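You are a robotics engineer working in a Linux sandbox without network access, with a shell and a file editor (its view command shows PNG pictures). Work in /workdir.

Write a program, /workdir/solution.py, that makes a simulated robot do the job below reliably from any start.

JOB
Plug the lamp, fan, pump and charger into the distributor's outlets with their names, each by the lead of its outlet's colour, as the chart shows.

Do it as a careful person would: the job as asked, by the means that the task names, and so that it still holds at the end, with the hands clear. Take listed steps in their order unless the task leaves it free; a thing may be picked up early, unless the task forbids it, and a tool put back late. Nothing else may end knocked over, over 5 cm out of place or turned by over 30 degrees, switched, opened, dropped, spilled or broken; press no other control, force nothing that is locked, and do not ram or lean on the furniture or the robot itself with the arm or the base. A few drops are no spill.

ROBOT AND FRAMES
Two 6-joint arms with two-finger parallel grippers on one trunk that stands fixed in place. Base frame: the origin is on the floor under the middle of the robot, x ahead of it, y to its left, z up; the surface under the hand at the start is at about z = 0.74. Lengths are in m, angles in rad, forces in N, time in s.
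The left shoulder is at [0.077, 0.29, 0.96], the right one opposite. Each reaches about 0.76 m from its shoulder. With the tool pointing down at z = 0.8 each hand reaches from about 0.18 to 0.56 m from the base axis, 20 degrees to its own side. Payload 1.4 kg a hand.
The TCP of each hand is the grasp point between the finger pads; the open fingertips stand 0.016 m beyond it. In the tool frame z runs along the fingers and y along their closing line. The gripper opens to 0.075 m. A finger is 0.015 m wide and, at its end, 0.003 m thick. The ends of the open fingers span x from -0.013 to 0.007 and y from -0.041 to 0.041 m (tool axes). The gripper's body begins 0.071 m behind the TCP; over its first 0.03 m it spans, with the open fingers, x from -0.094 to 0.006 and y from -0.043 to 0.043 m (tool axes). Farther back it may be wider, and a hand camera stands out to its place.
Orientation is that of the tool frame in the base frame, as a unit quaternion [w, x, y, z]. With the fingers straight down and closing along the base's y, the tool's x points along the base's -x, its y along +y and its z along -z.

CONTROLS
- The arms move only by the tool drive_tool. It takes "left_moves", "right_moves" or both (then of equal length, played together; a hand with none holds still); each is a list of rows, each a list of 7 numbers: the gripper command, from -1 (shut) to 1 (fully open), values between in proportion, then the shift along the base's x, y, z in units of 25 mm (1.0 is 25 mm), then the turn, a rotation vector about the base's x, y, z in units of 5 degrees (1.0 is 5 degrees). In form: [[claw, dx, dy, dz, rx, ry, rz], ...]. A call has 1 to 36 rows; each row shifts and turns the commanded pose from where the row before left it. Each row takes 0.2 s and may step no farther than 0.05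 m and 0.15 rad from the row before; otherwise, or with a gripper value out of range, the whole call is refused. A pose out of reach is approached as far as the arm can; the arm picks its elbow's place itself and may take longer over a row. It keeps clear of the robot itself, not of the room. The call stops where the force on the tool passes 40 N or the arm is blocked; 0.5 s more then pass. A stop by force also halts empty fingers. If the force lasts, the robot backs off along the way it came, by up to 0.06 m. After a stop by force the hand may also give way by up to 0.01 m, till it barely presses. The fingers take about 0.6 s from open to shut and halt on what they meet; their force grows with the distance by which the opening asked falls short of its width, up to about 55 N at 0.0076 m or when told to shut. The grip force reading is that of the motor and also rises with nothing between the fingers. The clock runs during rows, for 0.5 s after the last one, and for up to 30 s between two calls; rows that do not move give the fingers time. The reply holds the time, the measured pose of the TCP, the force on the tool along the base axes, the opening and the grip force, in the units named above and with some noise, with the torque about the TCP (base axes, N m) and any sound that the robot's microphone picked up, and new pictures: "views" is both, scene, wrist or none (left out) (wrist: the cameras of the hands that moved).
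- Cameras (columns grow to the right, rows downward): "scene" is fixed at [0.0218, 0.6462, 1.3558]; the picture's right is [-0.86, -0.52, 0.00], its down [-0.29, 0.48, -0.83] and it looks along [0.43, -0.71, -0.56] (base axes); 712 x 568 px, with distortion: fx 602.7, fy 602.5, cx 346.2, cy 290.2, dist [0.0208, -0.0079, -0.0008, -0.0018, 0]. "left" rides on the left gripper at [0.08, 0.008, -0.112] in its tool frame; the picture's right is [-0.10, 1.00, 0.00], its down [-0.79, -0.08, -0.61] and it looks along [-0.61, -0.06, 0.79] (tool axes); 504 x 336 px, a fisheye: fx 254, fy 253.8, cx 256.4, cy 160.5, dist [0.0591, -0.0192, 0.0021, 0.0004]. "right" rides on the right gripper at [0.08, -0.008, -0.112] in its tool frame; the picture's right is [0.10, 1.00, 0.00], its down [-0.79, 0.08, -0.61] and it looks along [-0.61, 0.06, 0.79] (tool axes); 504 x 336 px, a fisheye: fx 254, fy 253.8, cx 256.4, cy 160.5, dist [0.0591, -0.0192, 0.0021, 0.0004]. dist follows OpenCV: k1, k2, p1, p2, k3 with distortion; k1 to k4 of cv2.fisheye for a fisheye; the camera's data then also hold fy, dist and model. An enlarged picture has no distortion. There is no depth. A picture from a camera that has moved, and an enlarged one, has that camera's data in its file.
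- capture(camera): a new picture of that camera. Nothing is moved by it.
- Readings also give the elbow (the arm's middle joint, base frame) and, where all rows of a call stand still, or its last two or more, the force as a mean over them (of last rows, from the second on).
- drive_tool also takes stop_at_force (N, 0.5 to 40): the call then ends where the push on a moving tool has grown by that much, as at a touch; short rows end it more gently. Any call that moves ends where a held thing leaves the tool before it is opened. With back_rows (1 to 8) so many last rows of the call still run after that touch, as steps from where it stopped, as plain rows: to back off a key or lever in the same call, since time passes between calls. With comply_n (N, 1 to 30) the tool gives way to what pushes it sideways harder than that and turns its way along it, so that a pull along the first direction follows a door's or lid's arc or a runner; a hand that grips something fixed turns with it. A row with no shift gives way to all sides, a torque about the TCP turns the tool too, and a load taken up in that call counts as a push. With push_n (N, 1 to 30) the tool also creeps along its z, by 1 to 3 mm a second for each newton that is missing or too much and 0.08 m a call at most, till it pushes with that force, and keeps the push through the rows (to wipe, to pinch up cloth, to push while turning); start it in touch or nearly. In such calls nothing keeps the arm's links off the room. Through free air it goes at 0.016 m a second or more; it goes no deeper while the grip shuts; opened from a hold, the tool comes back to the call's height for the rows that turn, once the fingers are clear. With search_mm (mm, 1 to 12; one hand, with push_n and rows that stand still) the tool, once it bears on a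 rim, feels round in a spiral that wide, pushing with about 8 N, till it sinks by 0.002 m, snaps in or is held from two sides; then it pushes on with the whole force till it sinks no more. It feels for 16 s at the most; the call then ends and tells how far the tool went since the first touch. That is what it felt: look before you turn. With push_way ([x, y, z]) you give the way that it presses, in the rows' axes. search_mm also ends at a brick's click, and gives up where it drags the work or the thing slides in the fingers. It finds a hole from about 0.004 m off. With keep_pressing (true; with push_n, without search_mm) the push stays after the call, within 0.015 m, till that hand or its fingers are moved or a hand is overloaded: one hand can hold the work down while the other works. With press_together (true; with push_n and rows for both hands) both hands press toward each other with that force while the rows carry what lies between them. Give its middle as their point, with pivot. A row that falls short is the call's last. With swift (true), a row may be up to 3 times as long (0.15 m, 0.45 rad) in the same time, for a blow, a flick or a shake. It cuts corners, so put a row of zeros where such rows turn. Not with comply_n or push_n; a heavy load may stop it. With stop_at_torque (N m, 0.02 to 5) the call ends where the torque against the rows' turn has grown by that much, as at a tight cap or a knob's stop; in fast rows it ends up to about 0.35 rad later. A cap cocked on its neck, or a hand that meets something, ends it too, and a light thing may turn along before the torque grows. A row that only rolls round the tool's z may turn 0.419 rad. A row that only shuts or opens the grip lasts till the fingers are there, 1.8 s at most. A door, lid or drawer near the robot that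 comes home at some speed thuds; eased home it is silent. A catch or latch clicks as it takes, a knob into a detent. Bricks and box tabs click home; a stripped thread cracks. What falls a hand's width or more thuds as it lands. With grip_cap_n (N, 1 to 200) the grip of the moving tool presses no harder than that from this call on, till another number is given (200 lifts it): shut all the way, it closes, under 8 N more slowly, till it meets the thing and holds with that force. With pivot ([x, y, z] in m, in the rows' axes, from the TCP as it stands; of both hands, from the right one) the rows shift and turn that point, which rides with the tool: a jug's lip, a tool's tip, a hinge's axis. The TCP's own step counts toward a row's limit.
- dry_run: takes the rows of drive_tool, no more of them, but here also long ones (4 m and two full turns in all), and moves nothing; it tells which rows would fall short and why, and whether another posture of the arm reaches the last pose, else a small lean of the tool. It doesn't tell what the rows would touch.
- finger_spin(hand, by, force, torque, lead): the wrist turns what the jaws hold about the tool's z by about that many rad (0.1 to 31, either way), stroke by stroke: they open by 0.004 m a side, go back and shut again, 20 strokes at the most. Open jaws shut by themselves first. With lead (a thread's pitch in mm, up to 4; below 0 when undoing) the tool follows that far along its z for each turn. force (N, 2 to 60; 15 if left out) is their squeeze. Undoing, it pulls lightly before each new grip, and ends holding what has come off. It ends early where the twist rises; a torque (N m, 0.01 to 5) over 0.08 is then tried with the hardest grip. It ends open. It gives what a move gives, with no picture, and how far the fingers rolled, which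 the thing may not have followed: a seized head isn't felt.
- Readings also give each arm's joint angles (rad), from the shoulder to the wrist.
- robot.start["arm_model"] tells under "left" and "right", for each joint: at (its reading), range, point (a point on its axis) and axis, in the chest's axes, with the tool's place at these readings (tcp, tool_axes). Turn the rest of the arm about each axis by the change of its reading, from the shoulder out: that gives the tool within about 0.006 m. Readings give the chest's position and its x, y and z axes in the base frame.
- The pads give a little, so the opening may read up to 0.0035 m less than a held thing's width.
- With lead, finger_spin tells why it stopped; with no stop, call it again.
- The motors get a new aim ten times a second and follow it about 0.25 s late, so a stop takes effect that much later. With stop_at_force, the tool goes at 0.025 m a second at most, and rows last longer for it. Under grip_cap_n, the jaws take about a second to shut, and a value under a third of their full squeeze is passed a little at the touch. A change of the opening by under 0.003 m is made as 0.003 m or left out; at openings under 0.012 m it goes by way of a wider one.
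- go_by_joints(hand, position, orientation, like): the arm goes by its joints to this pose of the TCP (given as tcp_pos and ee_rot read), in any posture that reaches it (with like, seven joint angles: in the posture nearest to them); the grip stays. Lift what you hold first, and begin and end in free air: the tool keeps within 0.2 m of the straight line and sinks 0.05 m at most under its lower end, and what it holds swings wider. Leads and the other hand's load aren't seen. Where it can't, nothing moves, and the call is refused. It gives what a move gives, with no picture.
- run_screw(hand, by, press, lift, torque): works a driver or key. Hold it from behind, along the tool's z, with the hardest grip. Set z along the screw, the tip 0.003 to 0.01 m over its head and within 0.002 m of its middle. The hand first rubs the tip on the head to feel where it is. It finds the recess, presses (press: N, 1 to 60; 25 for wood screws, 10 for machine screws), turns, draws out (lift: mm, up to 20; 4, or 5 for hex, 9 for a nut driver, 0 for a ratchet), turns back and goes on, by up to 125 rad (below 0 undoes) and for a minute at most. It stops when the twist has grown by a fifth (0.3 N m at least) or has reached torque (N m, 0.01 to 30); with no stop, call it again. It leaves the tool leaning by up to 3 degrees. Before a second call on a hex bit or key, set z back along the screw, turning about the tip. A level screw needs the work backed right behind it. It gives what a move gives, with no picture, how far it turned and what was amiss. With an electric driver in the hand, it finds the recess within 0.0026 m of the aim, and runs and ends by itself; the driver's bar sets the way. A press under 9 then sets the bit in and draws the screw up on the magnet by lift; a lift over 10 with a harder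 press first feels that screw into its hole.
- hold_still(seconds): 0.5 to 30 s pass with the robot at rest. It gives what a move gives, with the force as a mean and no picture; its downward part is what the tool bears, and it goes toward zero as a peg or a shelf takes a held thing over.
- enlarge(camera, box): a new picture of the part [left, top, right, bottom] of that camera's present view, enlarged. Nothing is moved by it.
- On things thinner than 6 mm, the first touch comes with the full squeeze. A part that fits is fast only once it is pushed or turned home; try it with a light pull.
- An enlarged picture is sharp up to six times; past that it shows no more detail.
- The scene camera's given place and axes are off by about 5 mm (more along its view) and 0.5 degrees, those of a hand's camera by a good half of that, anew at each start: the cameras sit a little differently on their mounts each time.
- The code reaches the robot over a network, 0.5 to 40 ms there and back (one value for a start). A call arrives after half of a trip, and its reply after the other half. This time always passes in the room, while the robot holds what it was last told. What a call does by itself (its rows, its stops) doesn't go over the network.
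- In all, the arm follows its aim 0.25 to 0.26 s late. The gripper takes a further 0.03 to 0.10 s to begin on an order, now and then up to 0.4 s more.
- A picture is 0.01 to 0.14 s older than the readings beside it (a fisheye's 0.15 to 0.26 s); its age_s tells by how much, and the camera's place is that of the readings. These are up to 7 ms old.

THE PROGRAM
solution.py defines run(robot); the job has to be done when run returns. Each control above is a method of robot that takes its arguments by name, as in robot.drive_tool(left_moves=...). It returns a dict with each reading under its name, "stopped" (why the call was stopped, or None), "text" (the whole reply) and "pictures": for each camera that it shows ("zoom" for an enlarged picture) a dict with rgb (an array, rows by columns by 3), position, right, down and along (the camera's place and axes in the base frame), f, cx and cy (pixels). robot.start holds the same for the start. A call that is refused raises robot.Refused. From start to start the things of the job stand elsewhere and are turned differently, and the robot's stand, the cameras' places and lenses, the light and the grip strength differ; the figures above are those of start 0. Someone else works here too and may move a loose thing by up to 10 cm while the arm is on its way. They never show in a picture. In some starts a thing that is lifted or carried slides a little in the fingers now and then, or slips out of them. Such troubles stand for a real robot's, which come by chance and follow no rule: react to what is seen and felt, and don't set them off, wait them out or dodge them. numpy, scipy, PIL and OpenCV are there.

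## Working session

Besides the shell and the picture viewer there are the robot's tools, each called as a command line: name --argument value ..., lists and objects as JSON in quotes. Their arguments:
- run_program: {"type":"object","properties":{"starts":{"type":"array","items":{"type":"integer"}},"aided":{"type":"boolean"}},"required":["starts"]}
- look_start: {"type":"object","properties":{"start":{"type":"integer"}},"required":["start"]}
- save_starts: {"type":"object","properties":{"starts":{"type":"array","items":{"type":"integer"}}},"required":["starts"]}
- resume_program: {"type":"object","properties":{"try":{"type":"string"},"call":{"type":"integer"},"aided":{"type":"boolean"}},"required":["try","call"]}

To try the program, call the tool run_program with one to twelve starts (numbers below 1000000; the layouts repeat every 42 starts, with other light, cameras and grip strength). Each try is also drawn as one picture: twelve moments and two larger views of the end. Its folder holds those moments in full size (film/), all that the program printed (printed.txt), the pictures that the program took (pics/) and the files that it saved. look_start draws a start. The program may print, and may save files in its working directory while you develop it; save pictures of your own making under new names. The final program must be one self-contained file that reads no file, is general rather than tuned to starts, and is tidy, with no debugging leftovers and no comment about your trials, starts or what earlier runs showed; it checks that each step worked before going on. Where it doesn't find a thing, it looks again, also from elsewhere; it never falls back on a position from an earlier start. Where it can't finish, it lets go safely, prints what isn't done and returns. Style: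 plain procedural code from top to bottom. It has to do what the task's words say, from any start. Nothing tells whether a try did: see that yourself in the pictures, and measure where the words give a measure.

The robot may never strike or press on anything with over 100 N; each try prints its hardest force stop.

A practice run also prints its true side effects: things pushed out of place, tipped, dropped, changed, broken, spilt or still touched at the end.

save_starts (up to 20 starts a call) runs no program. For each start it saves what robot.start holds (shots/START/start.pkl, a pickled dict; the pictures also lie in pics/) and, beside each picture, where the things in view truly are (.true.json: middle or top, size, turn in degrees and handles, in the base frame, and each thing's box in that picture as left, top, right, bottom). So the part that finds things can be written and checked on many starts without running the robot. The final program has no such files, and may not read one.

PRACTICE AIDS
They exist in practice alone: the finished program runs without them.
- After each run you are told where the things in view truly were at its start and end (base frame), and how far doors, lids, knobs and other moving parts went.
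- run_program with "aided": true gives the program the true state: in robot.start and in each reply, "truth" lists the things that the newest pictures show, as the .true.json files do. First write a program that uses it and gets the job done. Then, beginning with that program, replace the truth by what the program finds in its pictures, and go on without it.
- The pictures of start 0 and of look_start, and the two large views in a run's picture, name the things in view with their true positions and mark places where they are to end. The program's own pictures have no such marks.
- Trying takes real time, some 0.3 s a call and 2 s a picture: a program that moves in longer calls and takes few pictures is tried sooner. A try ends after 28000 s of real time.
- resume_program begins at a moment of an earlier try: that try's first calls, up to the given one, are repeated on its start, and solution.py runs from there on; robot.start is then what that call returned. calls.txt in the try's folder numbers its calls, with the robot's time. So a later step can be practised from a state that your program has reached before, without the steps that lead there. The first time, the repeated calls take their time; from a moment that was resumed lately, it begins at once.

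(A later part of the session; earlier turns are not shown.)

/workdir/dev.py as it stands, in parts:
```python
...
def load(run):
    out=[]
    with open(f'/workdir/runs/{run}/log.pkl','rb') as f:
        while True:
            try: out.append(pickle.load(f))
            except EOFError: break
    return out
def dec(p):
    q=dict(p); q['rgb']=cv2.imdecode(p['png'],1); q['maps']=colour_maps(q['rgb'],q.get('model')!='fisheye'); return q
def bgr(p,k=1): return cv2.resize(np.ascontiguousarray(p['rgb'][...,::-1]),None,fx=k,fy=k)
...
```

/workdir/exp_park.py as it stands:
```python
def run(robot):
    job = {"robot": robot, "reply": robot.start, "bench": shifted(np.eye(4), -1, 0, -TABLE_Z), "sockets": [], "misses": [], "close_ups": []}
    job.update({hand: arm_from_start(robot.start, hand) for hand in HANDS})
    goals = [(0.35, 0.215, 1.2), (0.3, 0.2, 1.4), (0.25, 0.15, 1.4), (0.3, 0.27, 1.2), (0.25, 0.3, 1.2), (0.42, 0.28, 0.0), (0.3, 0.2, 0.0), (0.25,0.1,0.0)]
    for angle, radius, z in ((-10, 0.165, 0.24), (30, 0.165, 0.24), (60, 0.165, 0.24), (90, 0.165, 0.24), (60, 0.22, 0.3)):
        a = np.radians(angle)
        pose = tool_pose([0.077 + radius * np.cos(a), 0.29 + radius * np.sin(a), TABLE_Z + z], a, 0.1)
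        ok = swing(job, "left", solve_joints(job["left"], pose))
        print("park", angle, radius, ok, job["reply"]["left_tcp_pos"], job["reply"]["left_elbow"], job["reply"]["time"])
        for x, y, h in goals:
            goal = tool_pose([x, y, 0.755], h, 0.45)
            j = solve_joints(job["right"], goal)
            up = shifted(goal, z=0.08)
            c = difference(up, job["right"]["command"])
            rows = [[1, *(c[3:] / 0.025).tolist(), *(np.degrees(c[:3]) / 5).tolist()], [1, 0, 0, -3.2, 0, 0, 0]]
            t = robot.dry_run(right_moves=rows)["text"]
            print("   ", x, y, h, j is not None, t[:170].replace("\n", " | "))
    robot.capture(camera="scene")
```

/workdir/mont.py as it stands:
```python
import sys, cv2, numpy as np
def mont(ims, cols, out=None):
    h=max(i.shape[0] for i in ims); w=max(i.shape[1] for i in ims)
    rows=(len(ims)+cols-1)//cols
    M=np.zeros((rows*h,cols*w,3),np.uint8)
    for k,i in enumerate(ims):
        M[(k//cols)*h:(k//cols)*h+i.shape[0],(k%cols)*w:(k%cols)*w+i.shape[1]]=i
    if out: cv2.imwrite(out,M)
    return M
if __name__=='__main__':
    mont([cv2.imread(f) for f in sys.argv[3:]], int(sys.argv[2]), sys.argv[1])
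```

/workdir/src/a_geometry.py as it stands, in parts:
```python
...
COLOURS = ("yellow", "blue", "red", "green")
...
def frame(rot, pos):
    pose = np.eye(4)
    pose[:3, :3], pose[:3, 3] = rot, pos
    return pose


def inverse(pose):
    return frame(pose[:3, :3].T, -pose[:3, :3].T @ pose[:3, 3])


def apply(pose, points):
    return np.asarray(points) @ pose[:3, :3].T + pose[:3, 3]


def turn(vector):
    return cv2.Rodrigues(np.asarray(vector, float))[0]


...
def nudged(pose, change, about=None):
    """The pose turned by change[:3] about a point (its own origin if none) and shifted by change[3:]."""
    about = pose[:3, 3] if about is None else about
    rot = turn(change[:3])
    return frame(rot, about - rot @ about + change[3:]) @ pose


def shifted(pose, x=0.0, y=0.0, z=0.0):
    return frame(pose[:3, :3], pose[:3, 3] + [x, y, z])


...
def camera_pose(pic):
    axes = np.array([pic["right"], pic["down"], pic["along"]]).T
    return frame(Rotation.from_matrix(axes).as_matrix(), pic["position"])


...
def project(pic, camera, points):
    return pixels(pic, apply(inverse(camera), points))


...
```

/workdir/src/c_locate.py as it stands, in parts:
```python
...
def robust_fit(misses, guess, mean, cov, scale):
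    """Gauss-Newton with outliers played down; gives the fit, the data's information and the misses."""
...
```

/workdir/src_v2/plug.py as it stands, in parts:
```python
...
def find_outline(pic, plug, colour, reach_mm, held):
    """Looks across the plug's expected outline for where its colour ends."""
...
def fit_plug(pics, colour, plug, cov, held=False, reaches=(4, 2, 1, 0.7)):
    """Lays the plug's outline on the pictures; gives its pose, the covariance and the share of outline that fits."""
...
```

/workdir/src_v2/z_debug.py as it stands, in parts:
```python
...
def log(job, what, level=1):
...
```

```bash
cd /workdir && cat > t22.py <<'E'
import sys,re,numpy as np,glob
def bench_of(run):
    A=[];B=[]
    for l in open(f'runs/{run}/log.txt'):
        m=re.search(r'socket (\S+) \((\S+?),.* share (\S+) .*TRUE \[(.*?)\]',l)
        if m and float(m[3])>0.6 and float(m[2])>-17: A.append([-0.016,float(m[1])]); B.append(eval('['+m[4]+']')[:2])
    A=np.array(A);B=np.array(B)
    if len(A)<3: return None
    d=np.polyfit(A[:,1],B,1)[0]; a=np.arctan2(-d[0],d[1]); a=0 if abs(a)<0.006 else a
    R=np.array([[np.cos(a),-np.sin(a)],[np.sin(a),np.cos(a)]]); t=np.median(B-A@R.T,0)
    return R,t
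if __name__=='__main__':
  for run in sys.argv[1:]:
    b=bench_of(run)
    if b is None: continue
    R,t=b; print('==',run); first=False
    for l in open(f'runs/{run}/log.txt'):
        if 'MOVE' in l: mv=' '.join(l.split()[2:4])+' '+re.search(r'style (\[.*?\])',l)[1].replace(' ',''); first=True
        m=re.search(r'held \((\S+?),(\S+?),(\S+) h(\S+) p(\S+)\) share (\S+) change \[(.*?)\] TRUE \[(.*?)\] yaw (\S+) tilt (\S+)',l)
        if m and first:
            first=False
            T=np.array(eval('['+m[8]+']')); T=np.r_[(T[:2]-t)@R,T[2]-0.74]*1e3
            e=np.array([float(m[i]) for i in (1,2,3)])-T; ch=np.array(m[7].split(),float)
            print(l.split()[0],mv,'sh',m[6],'err',np.round(e,1),'p',round(float(m[5])-(float(m[10])-90),0),'| prior err',np.round(e+ch[3:],1),'p',round(float(m[5])-(float(m[10])-90)-ch[1],0))
E
python3 t22.py 017_start2 017_start10 017_start12 017_start21 017_start22 017_start26 017_start3 | sed -E 's/ +/ /g; s/\[0.0,0.45,0.0,-0.008\]//; s/,-0.008//' | cut -c1-130
```

```text
== 017_start2
59.6 right red  sh 0.94 err [ 1.8 -0.2 -0.6] p -0.0 | prior err [ 0.3 3.2 -0.1] p 1.0
119.9 right red  sh 0.80 err [-0.3 0.4 0.4] p -0.0 | prior err [-1.2 0.6 -0.1] p 3.0
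181.1 left yellow [0.0,0.45,0.3] sh 0.78 err [-0.1 -0.9 0.7] p -1.0 | prior err [-0.2 -0.3 -0. ] p 6.0
248.7 left yellow [0.2,0.55,0.0] sh 0.74 err [ 2.2 -0.7 -0.6] p 0.0 | prior err [ 3.4 -0.8 -0.4] p 1.0
312.6 right blue [0.0,0.55,0.0] sh 0.80 err [ 2.1 -0.1 -0.4] p -0.0 | prior err [ 2.7 -0.5 0.1] p 1.0
374.4 right blue  sh 0.80 err [-1. -0.9 0.7] p -2.0 | prior err [-1.5 -0.8 0.3] p 1.0
434.6 left green  sh 0.87 err [ 3.1 -0.6 -2.1] p 1.0 | prior err [ 5. -0.4 -2.6] p 2.0
573.2 right green  sh 0.77 err [-2.8 -0.4 3.1] p 4.0 | prior err [-2.7 -0.8 3.5] p 9.0
761.4 left green  sh 0.81 err [-2.3 0.2 2.3] p 5.0 | prior err [-3.7 0.4 5.5] p 9.0
965.6 right green  sh 0.55 err [-10.1 -1.1 7.6] p 7.0 | prior err [-17. -2.6 13. ] p 24.0
== 017_start10
61.8 left green  sh 0.87 err [2.3 0. 1.3] p -1.0 | prior err [0.4 2.2 4.3] p -2.0
116.3 left green  sh 0.84 err [2. 0.4 0.2] p -1.0 | prior err [0.4 1. 0.6] p 1.0
175.5 left blue  sh 0.92 err [-0.1 0.4 1.1] p -2.0 | prior err [-1.2 -0.6 1. ] p -1.0
239.6 right blue [0.0,0.55,0.0] sh 0.87 err [-0.4 -0.3 0.4] p -1.0 | prior err [-3.1 2.9 1.6] p 2.0
302.8 right yellow [0.0,0.55,0.3] sh 0.87 err [ 2.7 -0.1 -0.8] p -0.0 | prior err [3.5 0. 1. ] p 0.0
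411.1 left yellow  sh 0.89 err [1.2 0.3 0.2] p -1.0 | prior err [0.5 0.4 0.5] p 0.0
477.0 left red  sh 0.87 err [0.7 0.3 0.1] p -1.0 | prior err [-1.4 1.1 1.6] p -5.0
541.0 right red [0.4,0.45,-0.3] sh 0.91 err [ 4.1 0.6 -1.4] p 3.0 | prior err [9.3 0.9 0.9] p 14.0
== 017_start12
79.1 right red  sh 0.74 err [ 5. 1.2 -2.7] p 3.0 | prior err [ 9.4 -0. -5.3] p 11.0
155.0 right red [0.2,0.45,0.0] sh 0.71 err [-0.2 0.1 0.2] p -2.0 | prior err [ 0.5 -0.1 2.2] p -5.0
218.1 right blue [0.0,0.55,0.0] sh 0.57 err [ 8.8 -0. -3.2] p 3.0 | prior err [14. 0.2 -6.8] p 8.0
307.3 right blue [-0.2,0.55,0.0] sh 0.72 err [ 4.1 0.2 -1.4] p 1.0 | prior err [ 4.1 -0. -1. ] p 1.0
368.8 left green [0.0,0.55,0.0] sh 0.89 err [ 0. -0.1 1.3] p -1.0 | prior err [-1.2 4.1 2.4] p -1.0
434.7 left green [-0.2,0.45,0.0] sh 0.95 err [ 1.2 -0.1 -0.2] p -1.0 | prior err [2.2 0.3 1.7] p -1.0
502.5 left yellow [0.0,0.55,0.3] sh 0.97 err [1.2 0.3 0.3] p -1.0 | prior err [-1.2 0.1 2.1] p -3.0
610.2 left yellow  sh 0.97 err [ 0.5 -0.3 -0. ] p -1.0 | prior err [ 0.5 -0.3 0.4] p -1.0
737.1 left yellow  sh 0.97 err [ 1.1 -0.1 -0.6] p -0.0 | prior err [-1.6 -0.1 0.9] p -1.0
== 017_start21
63.9 left red [0.0,0.45,0.3] sh 0.76 err [3.7 2.4 0.1] p 0.0 | prior err [4.9 4.7 1.9] p 3.0
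122.8 right red [0.4,0.45,0.0] sh 0.77 err [ 1.9 -0.3 -0.3] p -0.0 | prior err [ 5.1 1. -0.2] p -1.0
181.8 left blue  sh 0.73 err [ 3.7 -0.4 -1.8] p 1.0 | prior err [ 4.3 -1.4 -1.4] p 4.0
246.5 right blue [0.0,0.55,0.0] sh 0.83 err [1.4 0.2 0.4] p 0.0 | prior err [1.4 0.3 0.5] p 2.0
306.9 left yellow [0.0,0.55,0.0] sh 0.87 err [1.5 0.6 0.2] p -2.0 | prior err [ 2. 1.3 -0.8] p -2.0
367.8 left yellow  sh 0.73 err [ 5.4 -0.2 -2.4] p 1.0 | prior err [ 6.6 -0.5 -3.8] p 2.0
521.8 left green [0.0,0.55,0.0] sh 0.47 err [-3.8 -0.8 1.9] p -2.0 | prior err [-6.6 -1.8 3.9] p 3.0
626.0 left green  sh 0.75 err [ 1.6 -0.3 -0.4] p 0.0 | prior err [ 0.4 -0.1 -0.6] p 3.0
== 017_start22
62.4 right green [0.0,0.45,-0.3] sh 0.71 err [ 7. 0.5 -4.8] p 6.0 | prior err [15.2 -2.9 -4.9] p 16.0
169.8 right green  sh 0.67 err [ 3.1 0. -1.1] p 0.0 | prior err [ 4.3 -0.3 -0.9] p 1.0
235.0 right red  sh 0.84 err [ 4.2 -0.1 -2.7] p 2.0 | prior err [ 6.9 0.1 -4.5] p 6.0
306.6 right yellow  sh 0.89 err [ 1. -0.2 -0.6] p -0.0 | prior err [-0.5 -0.4 0.4] p -2.0
376.1 right yellow [0.0,0.35,0.0] sh 0.79 err [ 4.5 1.7 -2.9] p 2.0 | prior err [ 6.3 1.8 -4.3] p 4.0
503.6 right blue [0.0,0.55,0.0] sh 0.67 err [ 0.5 0.6 -0.3] p 0.0 | prior err [ 1.1 0.7 -0.5] p 4.0
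572.7 right blue  sh 0.78 err [ 2.2 0.3 -0.6] p 1.0 | prior err [ 4.8 0.6 -2.2] p 3.0
== 017_start26
60.5 right red  sh 0.91 err [ 2.1 -0.1 -1.3] p 1.0 | prior err [ 2.7 1.7 -2.2] p 2.0
118.8 right red [0.2,0.45,0.0] sh 0.81 err [ 3.5 0.2 -1.8] p 2.0 | prior err [ 5.1 0.5 -1.8] p 3.0
178.5 right green [-0.2,0.55,-0.3] sh 0.79 err [-0.7 0.5 -0.3] p -1.0 | prior err [0.8 0.3 0.7] p -2.0
239.8 left green [-0.4,0.45,0.3] sh 0.85 err [ 6.4 -0.5 -3.8] p 6.0 | prior err [14.7 -0.6 -3.2] p 17.0
360.3 right yellow  sh 0.78 err [ 1.7 0.4 -0.9] p 1.0 | prior err [ 4.2 0.8 -2.2] p 9.0
435.2 left yellow  sh 0.80 err [-2.5 0. 2.2] p -2.0 | prior err [-6.6 0.4 5. ] p -5.0
497.2 left blue  sh 0.86 err [ 0.9 -0.3 -0.4] p 2.0 | prior err [ 0.7 -0.5 -0.7] p 3.0
588.1 left blue [-0.4,0.45,0.0] sh 0.71 err [-0.8 -1. 0.5] p 2.0 | prior err [ 0. -1.1 1.4] p 4.0
== 017_start3
61.6 left blue  sh 0.78 err [ 3.7 -0.8 -0.9] p -0.0 | prior err [ 5.6 0.8 -1.8] p 4.0
244.1 left blue [0.0,0.55,0.0] sh 0.71 err [ 2.4 -0.9 -0.5] p -0.0 | prior err [ 4.4 -0.7 -1.1] p 1.0
311.1 right yellow  sh 0.80 err [ 3.3 0.3 -1.5] p 0.0 | prior err [ 4. 6.1 -3.2] p 5.0
697.1 left green  sh 0.74 err [ 2. -0.4 -0.5] p -1.0 | prior err [ 1.5 -0.7 0.1] p 2.0
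978.4 left yellow  sh 0.70 err [ 2.8 -0.4 -0.9] p 0.0 | prior err [ 4.7 -0.1 -2. ] p 2.0
1149.3 left green  sh 0.73 err [ 2.9 -1. -0.2] p -1.0 | prior err [ 3.5 -1.1 -1.4] p 3.0
```

```bash
cd /workdir && cat > t23.py <<'E'
# dataset of in-hand pictures with truth
import dev,sys,re
from dev import *
from t22 import bench_of
D=[]
for run in sys.argv[1:]:
    b=bench_of(run)
    if b is None: continue
    R,t=b; L=load(run); first=False
    for l in open(f'runs/{run}/log.txt'):
        if 'MOVE' in l: hand,col=l.split()[2:4]; st=eval(re.search(r'style (\[.*?\])',l)[1]); first=True
        m=re.search(r'held \((\S+?),(\S+?),(\S+) h(\S+) p(\S+)\) share (\S+) change \[(.*?)\] TRUE \[(.*?)\] yaw (\S+) tilt (\S+)',l)
        if m and first:
            first=False; tm=float(l.split()[0]); e=min(L,key=lambda e:abs(e['time']-tm))
            T=np.array(eval('['+m[8]+']')); T=np.r_[(T[:2]-t)@R,T[2]-0.74]
            pose=frame(turn([0,0,np.radians(float(m[4]))])@turn([0,-np.radians(float(m[5])),0]),[float(m[i])/1e3 for i in (1,2,3)])
            ch=np.array(m[7].split(),float)/[57,57,57,1e3,1e3,1e3]
            # roll of the plug from the tool's closing line
            r=e['reply']; cam=e['pics'][0]['camera']; w,x,y,z=r[hand+'_ee_rot']; tool=cam@inverse(camera_pose(e['pics'][0]))@frame(Rotation.from_quat([x,y,z,w]).as_matrix(),r[hand+'_tcp_pos'])
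            ax=pose[:3,0]; yy=tool[:3,1]-ax*(ax@tool[:3,1]); yy/=np.linalg.norm(yy); pose[:3,:3]=np.array([ax,yy,np.cross(ax,yy)]).T
            prior=pose@inverse(frame(turn(ch[:3]),ch[3:]))
            D.append(dict(run=run,time=tm,hand=hand,colour=COLOURS.index(col),style=st,pic=e['pics'][-1],fish=e['pics'][0],prior=prior,fit=pose,true=T,pitch=float(m[10])-90,tool=tool))
pickle.dump(D,open('held.pkl','wb'))
for k in ('prior','fit'):
    E=np.array([np.r_[(d[k][:3,3]-d['true'])*1e3,np.degrees(np.arcsin(d[k][2,0]))-d['pitch']] for d in D])
    print(k,len(E),'median',np.round(np.median(E,0),1),'mad',np.round(1.48*np.median(abs(E-np.median(E,0)),0),1),'p95',np.round(np.percentile(abs(E),95,axis=0),1))
E=np.array([np.r_[apply(inverse(d['tool']),d['true'])*1e3] for d in D]); print('true in tool',np.round(np.median(E,0),1),np.round(E.std(0),1))
E
python3 t23.py 017_start2 017_start10 017_start12 017_start21 017_start22 017_start26 017_start3
```

```text
prior 56 median [ 1.3 -0.1 -0.5 -1.7] mad [1.9 0.6 1.3 2.8] p95 [3.9 3.7 3.  7.6]
fit 56 median [ 1.9 -0.1 -0.4 -0. ] mad [2.1 0.5 1.1 1.7] p95 [6.5 1.1 3.4 5.2]
true in tool [-5.3  1.8 14.7] [3.  2.6 2.5]
```

```bash
cd /workdir && cat > t24.py <<'E'
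import dev,sys
from dev import *
D=pickle.load(open('held.pkl','rb'))
def fit2(pic, colour, plug, spread, held=False, swell=0.0002, rayspread=None):
    axes = np.kron(np.eye(2), plug[:3, :3])
    cov=np.zeros((7,7)); cov[:6,:6] = axes @ np.diag(spread) ** 2 @ axes.T; cov[6,6]=swell**2
    if rayspread:
        ray=plug[:3,3]-pic['camera'][:3,3]; ray/=np.linalg.norm(ray); r=np.r_[0,0,0,ray,0]
        cov=np.linalg.inv(np.linalg.inv(cov)+np.outer(r,r)/rayspread**2)
    change=np.zeros(7)
    for reach in (4, 2, 1, 0.7):
        points, uv, normal, per_mm, count = find_outline(pic, nudged(plug, change[:6]), colour, reach, held)
        def misses(guess):
            off = project(pic, pic["camera"], apply(nudged(plug, guess[:6]), points)) - uv
            return ((off * normal).sum(1)+guess[6]*1e3*per_mm) / np.hypot(0.5, 0.12 * per_mm)
        change, _, miss = robust_fit(misses, change, np.zeros(7), cov, 1.2 + 2.5 * (reach - 0.7))
    return nudged(plug, change[:6]), (abs(miss) < 2).sum() / count, change[6]
pics=[dec(d['pic']) for d in D]
def err(d,P):
    ray=d['true']-d['pic']['camera'][:3,3]; ray/=np.linalg.norm(ray); e=(P[:3,3]-d['true'])*1e3; dp=np.degrees(np.arcsin(P[2,0]))-d['pitch']
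    return [e@ray,e[0],e[1],e[2],dp,e[2]+26*np.radians(dp)]
def show(n,E):
    E=np.array(E); print(f'{n:26s}','med',np.round(np.median(E,0),1),'mad',np.round(1.48*np.median(abs(E-np.median(E,0)),0),1),'p90',np.round(np.percentile(abs(E),90,axis=0),1))
if __name__=='__main__':
  print('ray x y z pitch tipz')
  show('prior',[err(d,d['prior']) for d in D]); show('logged',[err(d,d['fit']) for d in D])
  for swell,rs,ps in ((1e-6,None,0.07),(0.0002,None,0.07),(0.0005,None,0.07),(1e-6,0.0005,0.07),(0.0002,0.0005,0.07),(0.0002,0.001,0.07),(0.0002,0.0005,0.03)):
    F=[fit2(p,d['colour'],d['prior'],[0.015,ps,0.012,0.0025,0.002,0.0025],True,swell,rs) for d,p in zip(D,pics)]
    show(f'{swell} {rs} {ps}',[err(d,f[0]) for d,f in zip(D,F)]); print('      share',np.round(np.percentile([f[1] for f in F],[5,25,50]),2),'swell',np.round(np.percentile([f[2]*1e3 for f in F],[10,50,90]),2))
E
python3 t24.py
```

```text
ray x y z pitch tipz
prior                      med [ 1.3  1.3 -0.1 -0.5 -1.7 -1.3] mad [1.8 1.9 0.6 1.3 2.8 1.1] p90 [3.8 3.6 2.4 2.2 5.5 3.1]
logged                     med [ 1.7  1.9 -0.1 -0.4 -0.  -0.5] mad [2.5 2.1 0.5 1.1 1.7 0.8] p90 [5.7 4.8 1.  2.8 3.1 1.8]
1e-06 None 0.07            med [ 1.1  1.2 -0.1 -0.1 -0.4 -0.6] mad [2.  1.8 0.4 0.8 1.1 0.6] p90 [3.9 3.9 0.9 2.1 2.4 1.4]
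      share [0.44 0.69 0.79] swell [-0. -0.  0.]
0.0002 None 0.07           med [ 1.7  1.6 -0.2 -0.2 -0.4 -0.6] mad [1.6 1.7 0.5 0.8 1.  0.8] p90 [3.6 3.5 0.9 1.7 3.  1.5]
      share [0.33 0.65 0.74] swell [-0.13 -0.01  0.06]
0.0005 None 0.07           med [ 1.7  1.7 -0.1 -0.2 -0.4 -0.6] mad [1.7 1.8 0.5 0.9 1.1 0.7] p90 [4.1 3.6 0.9 1.6 3.3 2. ]
      share [0.25 0.62 0.71] swell [-0.19 -0.03  0.09]
1e-06 0.0005 0.07          med [ 1.4  1.4 -0.1 -0.2 -0.2 -0.5] mad [1.8 1.7 0.5 0.8 1.3 0.7] p90 [3.7 3.4 0.9 1.5 2.5 1.4]
      share [0.29 0.66 0.76] swell [-0. -0.  0.]
0.0002 0.0005 0.07         med [ 1.4  1.5 -0.1 -0.2 -0.3 -0.6] mad [1.8 1.8 0.4 0.9 1.1 0.8] p90 [3.8 3.6 0.9 1.5 2.7 1.9]
      share [0.28 0.61 0.71] swell [-0.14 -0.02  0.08]
0.0002 0.001 0.07          med [ 1.4  1.4 -0.1 -0.2 -0.4 -0.5] mad [1.9 1.8 0.4 0.9 1.  0.7] p90 [3.8 3.6 0.9 1.5 2.4 2. ]
      share [0.34 0.64 0.73] swell [-0.15 -0.02  0.07]
0.0002 0.0005 0.03         med [ 1.4  1.5 -0.2 -0.2 -0.7 -0.7] mad [1.8 1.7 0.4 0.9 1.1 0.8] p90 [3.8 3.6 0.9 1.5 3.7 2.2]
      share [0.19 0.6  0.71] swell [-0.17 -0.05  0.07]
```

```bash
cd /workdir && cat > t25.py <<'E'
from t24 import *
def fit_held(pic, colour, prior, low, gain):
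    spread = [0.015, 0.07, 0.012, 0.002, 0.002, 0.002]
    pose, share = fit_plug(pic, colour, prior, spread, held=True)
    if share < low:
        ray = prior[:3, 3] - pic["camera"][:3, 3]
        ray /= np.linalg.norm(ray)
        side = prior[:3, 1]
        seeds = [nudged(prior, np.r_[pitch * side, aside * side + up * np.cross(ray, side)])
                 for pitch, aside, up in itertools.product((-0.3, -0.15, 0, 0.15, 0.3), (-0.003, 0, 0.003), (-0.005, 0, 0.005))]
        best = max((fit_plug(pic, colour, seed, spread, held=True) for seed in seeds), key=lambda fit: fit[1])[0]
        refit = fit_plug(pic, colour, shifted(best, *(ray * (ray @ (prior - best)[:3, 3]))), spread, held=True)
        if refit[1] > share + gain:
            pose, share = refit
    return pose, share
for low,gain in ((0.65,0.1),(0.75,0.05)):
    t=time.time(); F=[fit_held(p,d['colour'],d['prior'],low,gain) for d,p in zip(D,pics)]
    show(f'{low} {gain}',[err(d,f[0]) for d,f in zip(D,F)]); print(np.round(np.percentile([f[1] for f in F],[0,5,25,50]),2),time.time()-t)
    for d,f in zip(D,F):
        e=err(d,f[0])
        if abs(e[5])>1.8 or abs(e[2])>1.3 or f[1]<0.55: print('  ',d['run'],d['time'],d['colour'],np.round(e,1),round(f[1],2),'prior',np.round(err(d,d['prior']),1))
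E
python3 t25.py
```

```text
0.65 0.1                   med [ 1.2  1.3 -0.1 -0.1 -0.3 -0.4] mad [1.8 1.4 0.5 0.8 1.  0.5] p90 [3.8 3.5 0.8 1.9 1.9 1.3]
[0.35 0.57 0.68 0.78] 6.774494171142578
   017_start2 573.2 3 [-4.  -2.8 -0.4  3.1  3.7  4.8] 0.81 prior [-3.8 -2.9  0.   2.7 -1.5  2. ]
   017_start2 761.4 3 [-2.4 -1.6  0.2  1.9  6.3  4.8] 0.74 prior [-0.3 -0.9  0.  -0.9  0.9 -0.5]
   017_start2 965.6 3 [-7.8 -7.  -0.9  3.4 -7.8 -0.1] 0.35 prior [-3.8 -3.2  0.4  2.2 -9.7 -2.2]
   017_start12 218.1 1 [ 2.6  2.7 -0.4 -0.4 -0.7 -0.7] 0.47 prior [ 3.1  3.6 -0.3  0.4 -2.6 -0.8]
   017_start21 63.9 2 [ 3.3  4.1  2.4  0.1 -0.7 -0.3] 0.69 prior [ 3.   2.5  0.1 -1.7 -2.9 -3. ]
   017_start21 521.8 3 [-4.7 -4.3 -0.7  2.1 -2.7  0.9] 0.48 prior [-0.9 -1.   0.2 -0.1 -7.  -3.3]
   017_start22 376.1 0 [ 4.6  3.7  1.4 -2.3  1.7 -1.5] 0.67 prior [ 3.3  2.7  1.1 -1.7  1.2 -1.1]
0.75 0.05                  med [ 1.2  1.3 -0.1 -0.2 -0.2 -0.5] mad [1.8 1.5 0.5 0.9 1.  0.5] p90 [4.2 3.8 0.8 1.9 2.2 1.3]
[0.35 0.57 0.74 0.79] 16.68195629119873
   017_start2 573.2 3 [-4.  -2.8 -0.4  3.1  3.7  4.8] 0.81 prior [-3.8 -2.9  0.   2.7 -1.5  2. ]
   017_start2 761.4 3 [-2.4 -1.6  0.2  1.9  6.3  4.8] 0.74 prior [-0.3 -0.9  0.  -0.9  0.9 -0.5]
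   017_start2 965.6 3 [-7.8 -7.  -0.9  3.4 -7.8 -0.1] 0.35 prior [-3.8 -3.2  0.4  2.2 -9.7 -2.2]
   017_start12 218.1 1 [ 2.6  2.7 -0.4 -0.4 -0.7 -0.7] 0.47 prior [ 3.1  3.6 -0.3  0.4 -2.6 -0.8]
   017_start21 63.9 2 [ 4.8  5.2  2.3 -1.   2.3  0. ] 0.78 prior [ 3.   2.5  0.1 -1.7 -2.9 -3. ]
   017_start21 521.8 3 [-4.7 -4.3 -0.7  2.1 -2.7  0.9] 0.48 prior [-0.9 -1.   0.2 -0.1 -7.  -3.3]
   017_start22 376.1 0 [ 5.   4.   1.5 -2.6  2.1 -1.7] 0.84 prior [ 3.3  2.7  1.1 -1.7  1.2 -1.1]
```

```bash
cd /workdir && rm -f v/*.png; awk '$1>405 && $1<470' runs/017_start22/log.txt | grep -v "score\|locate" | cut -c1-170; python3 - <<'E'
from dev import *
L=load('017_start22'); ims=[]
for e in L:
    if 262<e['time']<269 or 440<e['time']<470 or 401<e['time']<408:
        p=dec(e['pics'][0]); im=bgr(p); cv2.putText(im,str(e['time']),(5,20),0,0.6,(255,255,255),2); ims.append(im)
        print(e['time'],[l for l in e['reply']['text'].split('\n') if 'reach' in l or 'sound' in l.lower()])
mont(ims,3,'v/a.png')
E
```

```text
 407.8 survey b(-0.077,0.332,53,0.95,1.00) b(-0.113,0.359,54,0.88,1.00) r(-0.259,0.096,-150,0.72,1.00)
 407.8 MOVE right red (-258.7,96.5,7.5 h-150.4 p5.6) -> -0.29 style [-0.4, 0.35, 0.0, -0.008] roll 0.55 cost -1.90
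 425.0    close-up (-260.8,106.3,-5.2 h-170.4 p-18.4) fit 0.65 TRUE [0.312, -0.077, 0.733] yaw 55.0 tilt 71
 425.0    grip swept 0.0 opening 0.036 higher 0
 428.6    close-up (-258.5,105.9,-2.5 h-171.3 p-21.1) fit 0.66 TRUE [0.312, -0.077, 0.733] yaw 55.0 tilt 71
 428.6    grip swept 0.0 opening 0.036 higher 0
 433.5    down miss [ 0.2  0.5 -0.2]
 435.1    shut 0.0128
 445.4    spot (-170.0,-0.0,7.0 h0.0 p0.0)
 469.6 survey b(-0.077,0.332,53,0.81,1.00) b(-0.113,0.360,53,0.74,1.00)
 469.6 MOVE right blue (-76.9,332.0,6.1 h53.0 p-2.1) -> 0.02 style [0.0, 0.55, 0.0, -0.008] roll 0 cost 0.64
262.7 []
268.2 []
401.9 []
407.8 []
453.6 []
463.7 []
469.6 []
```

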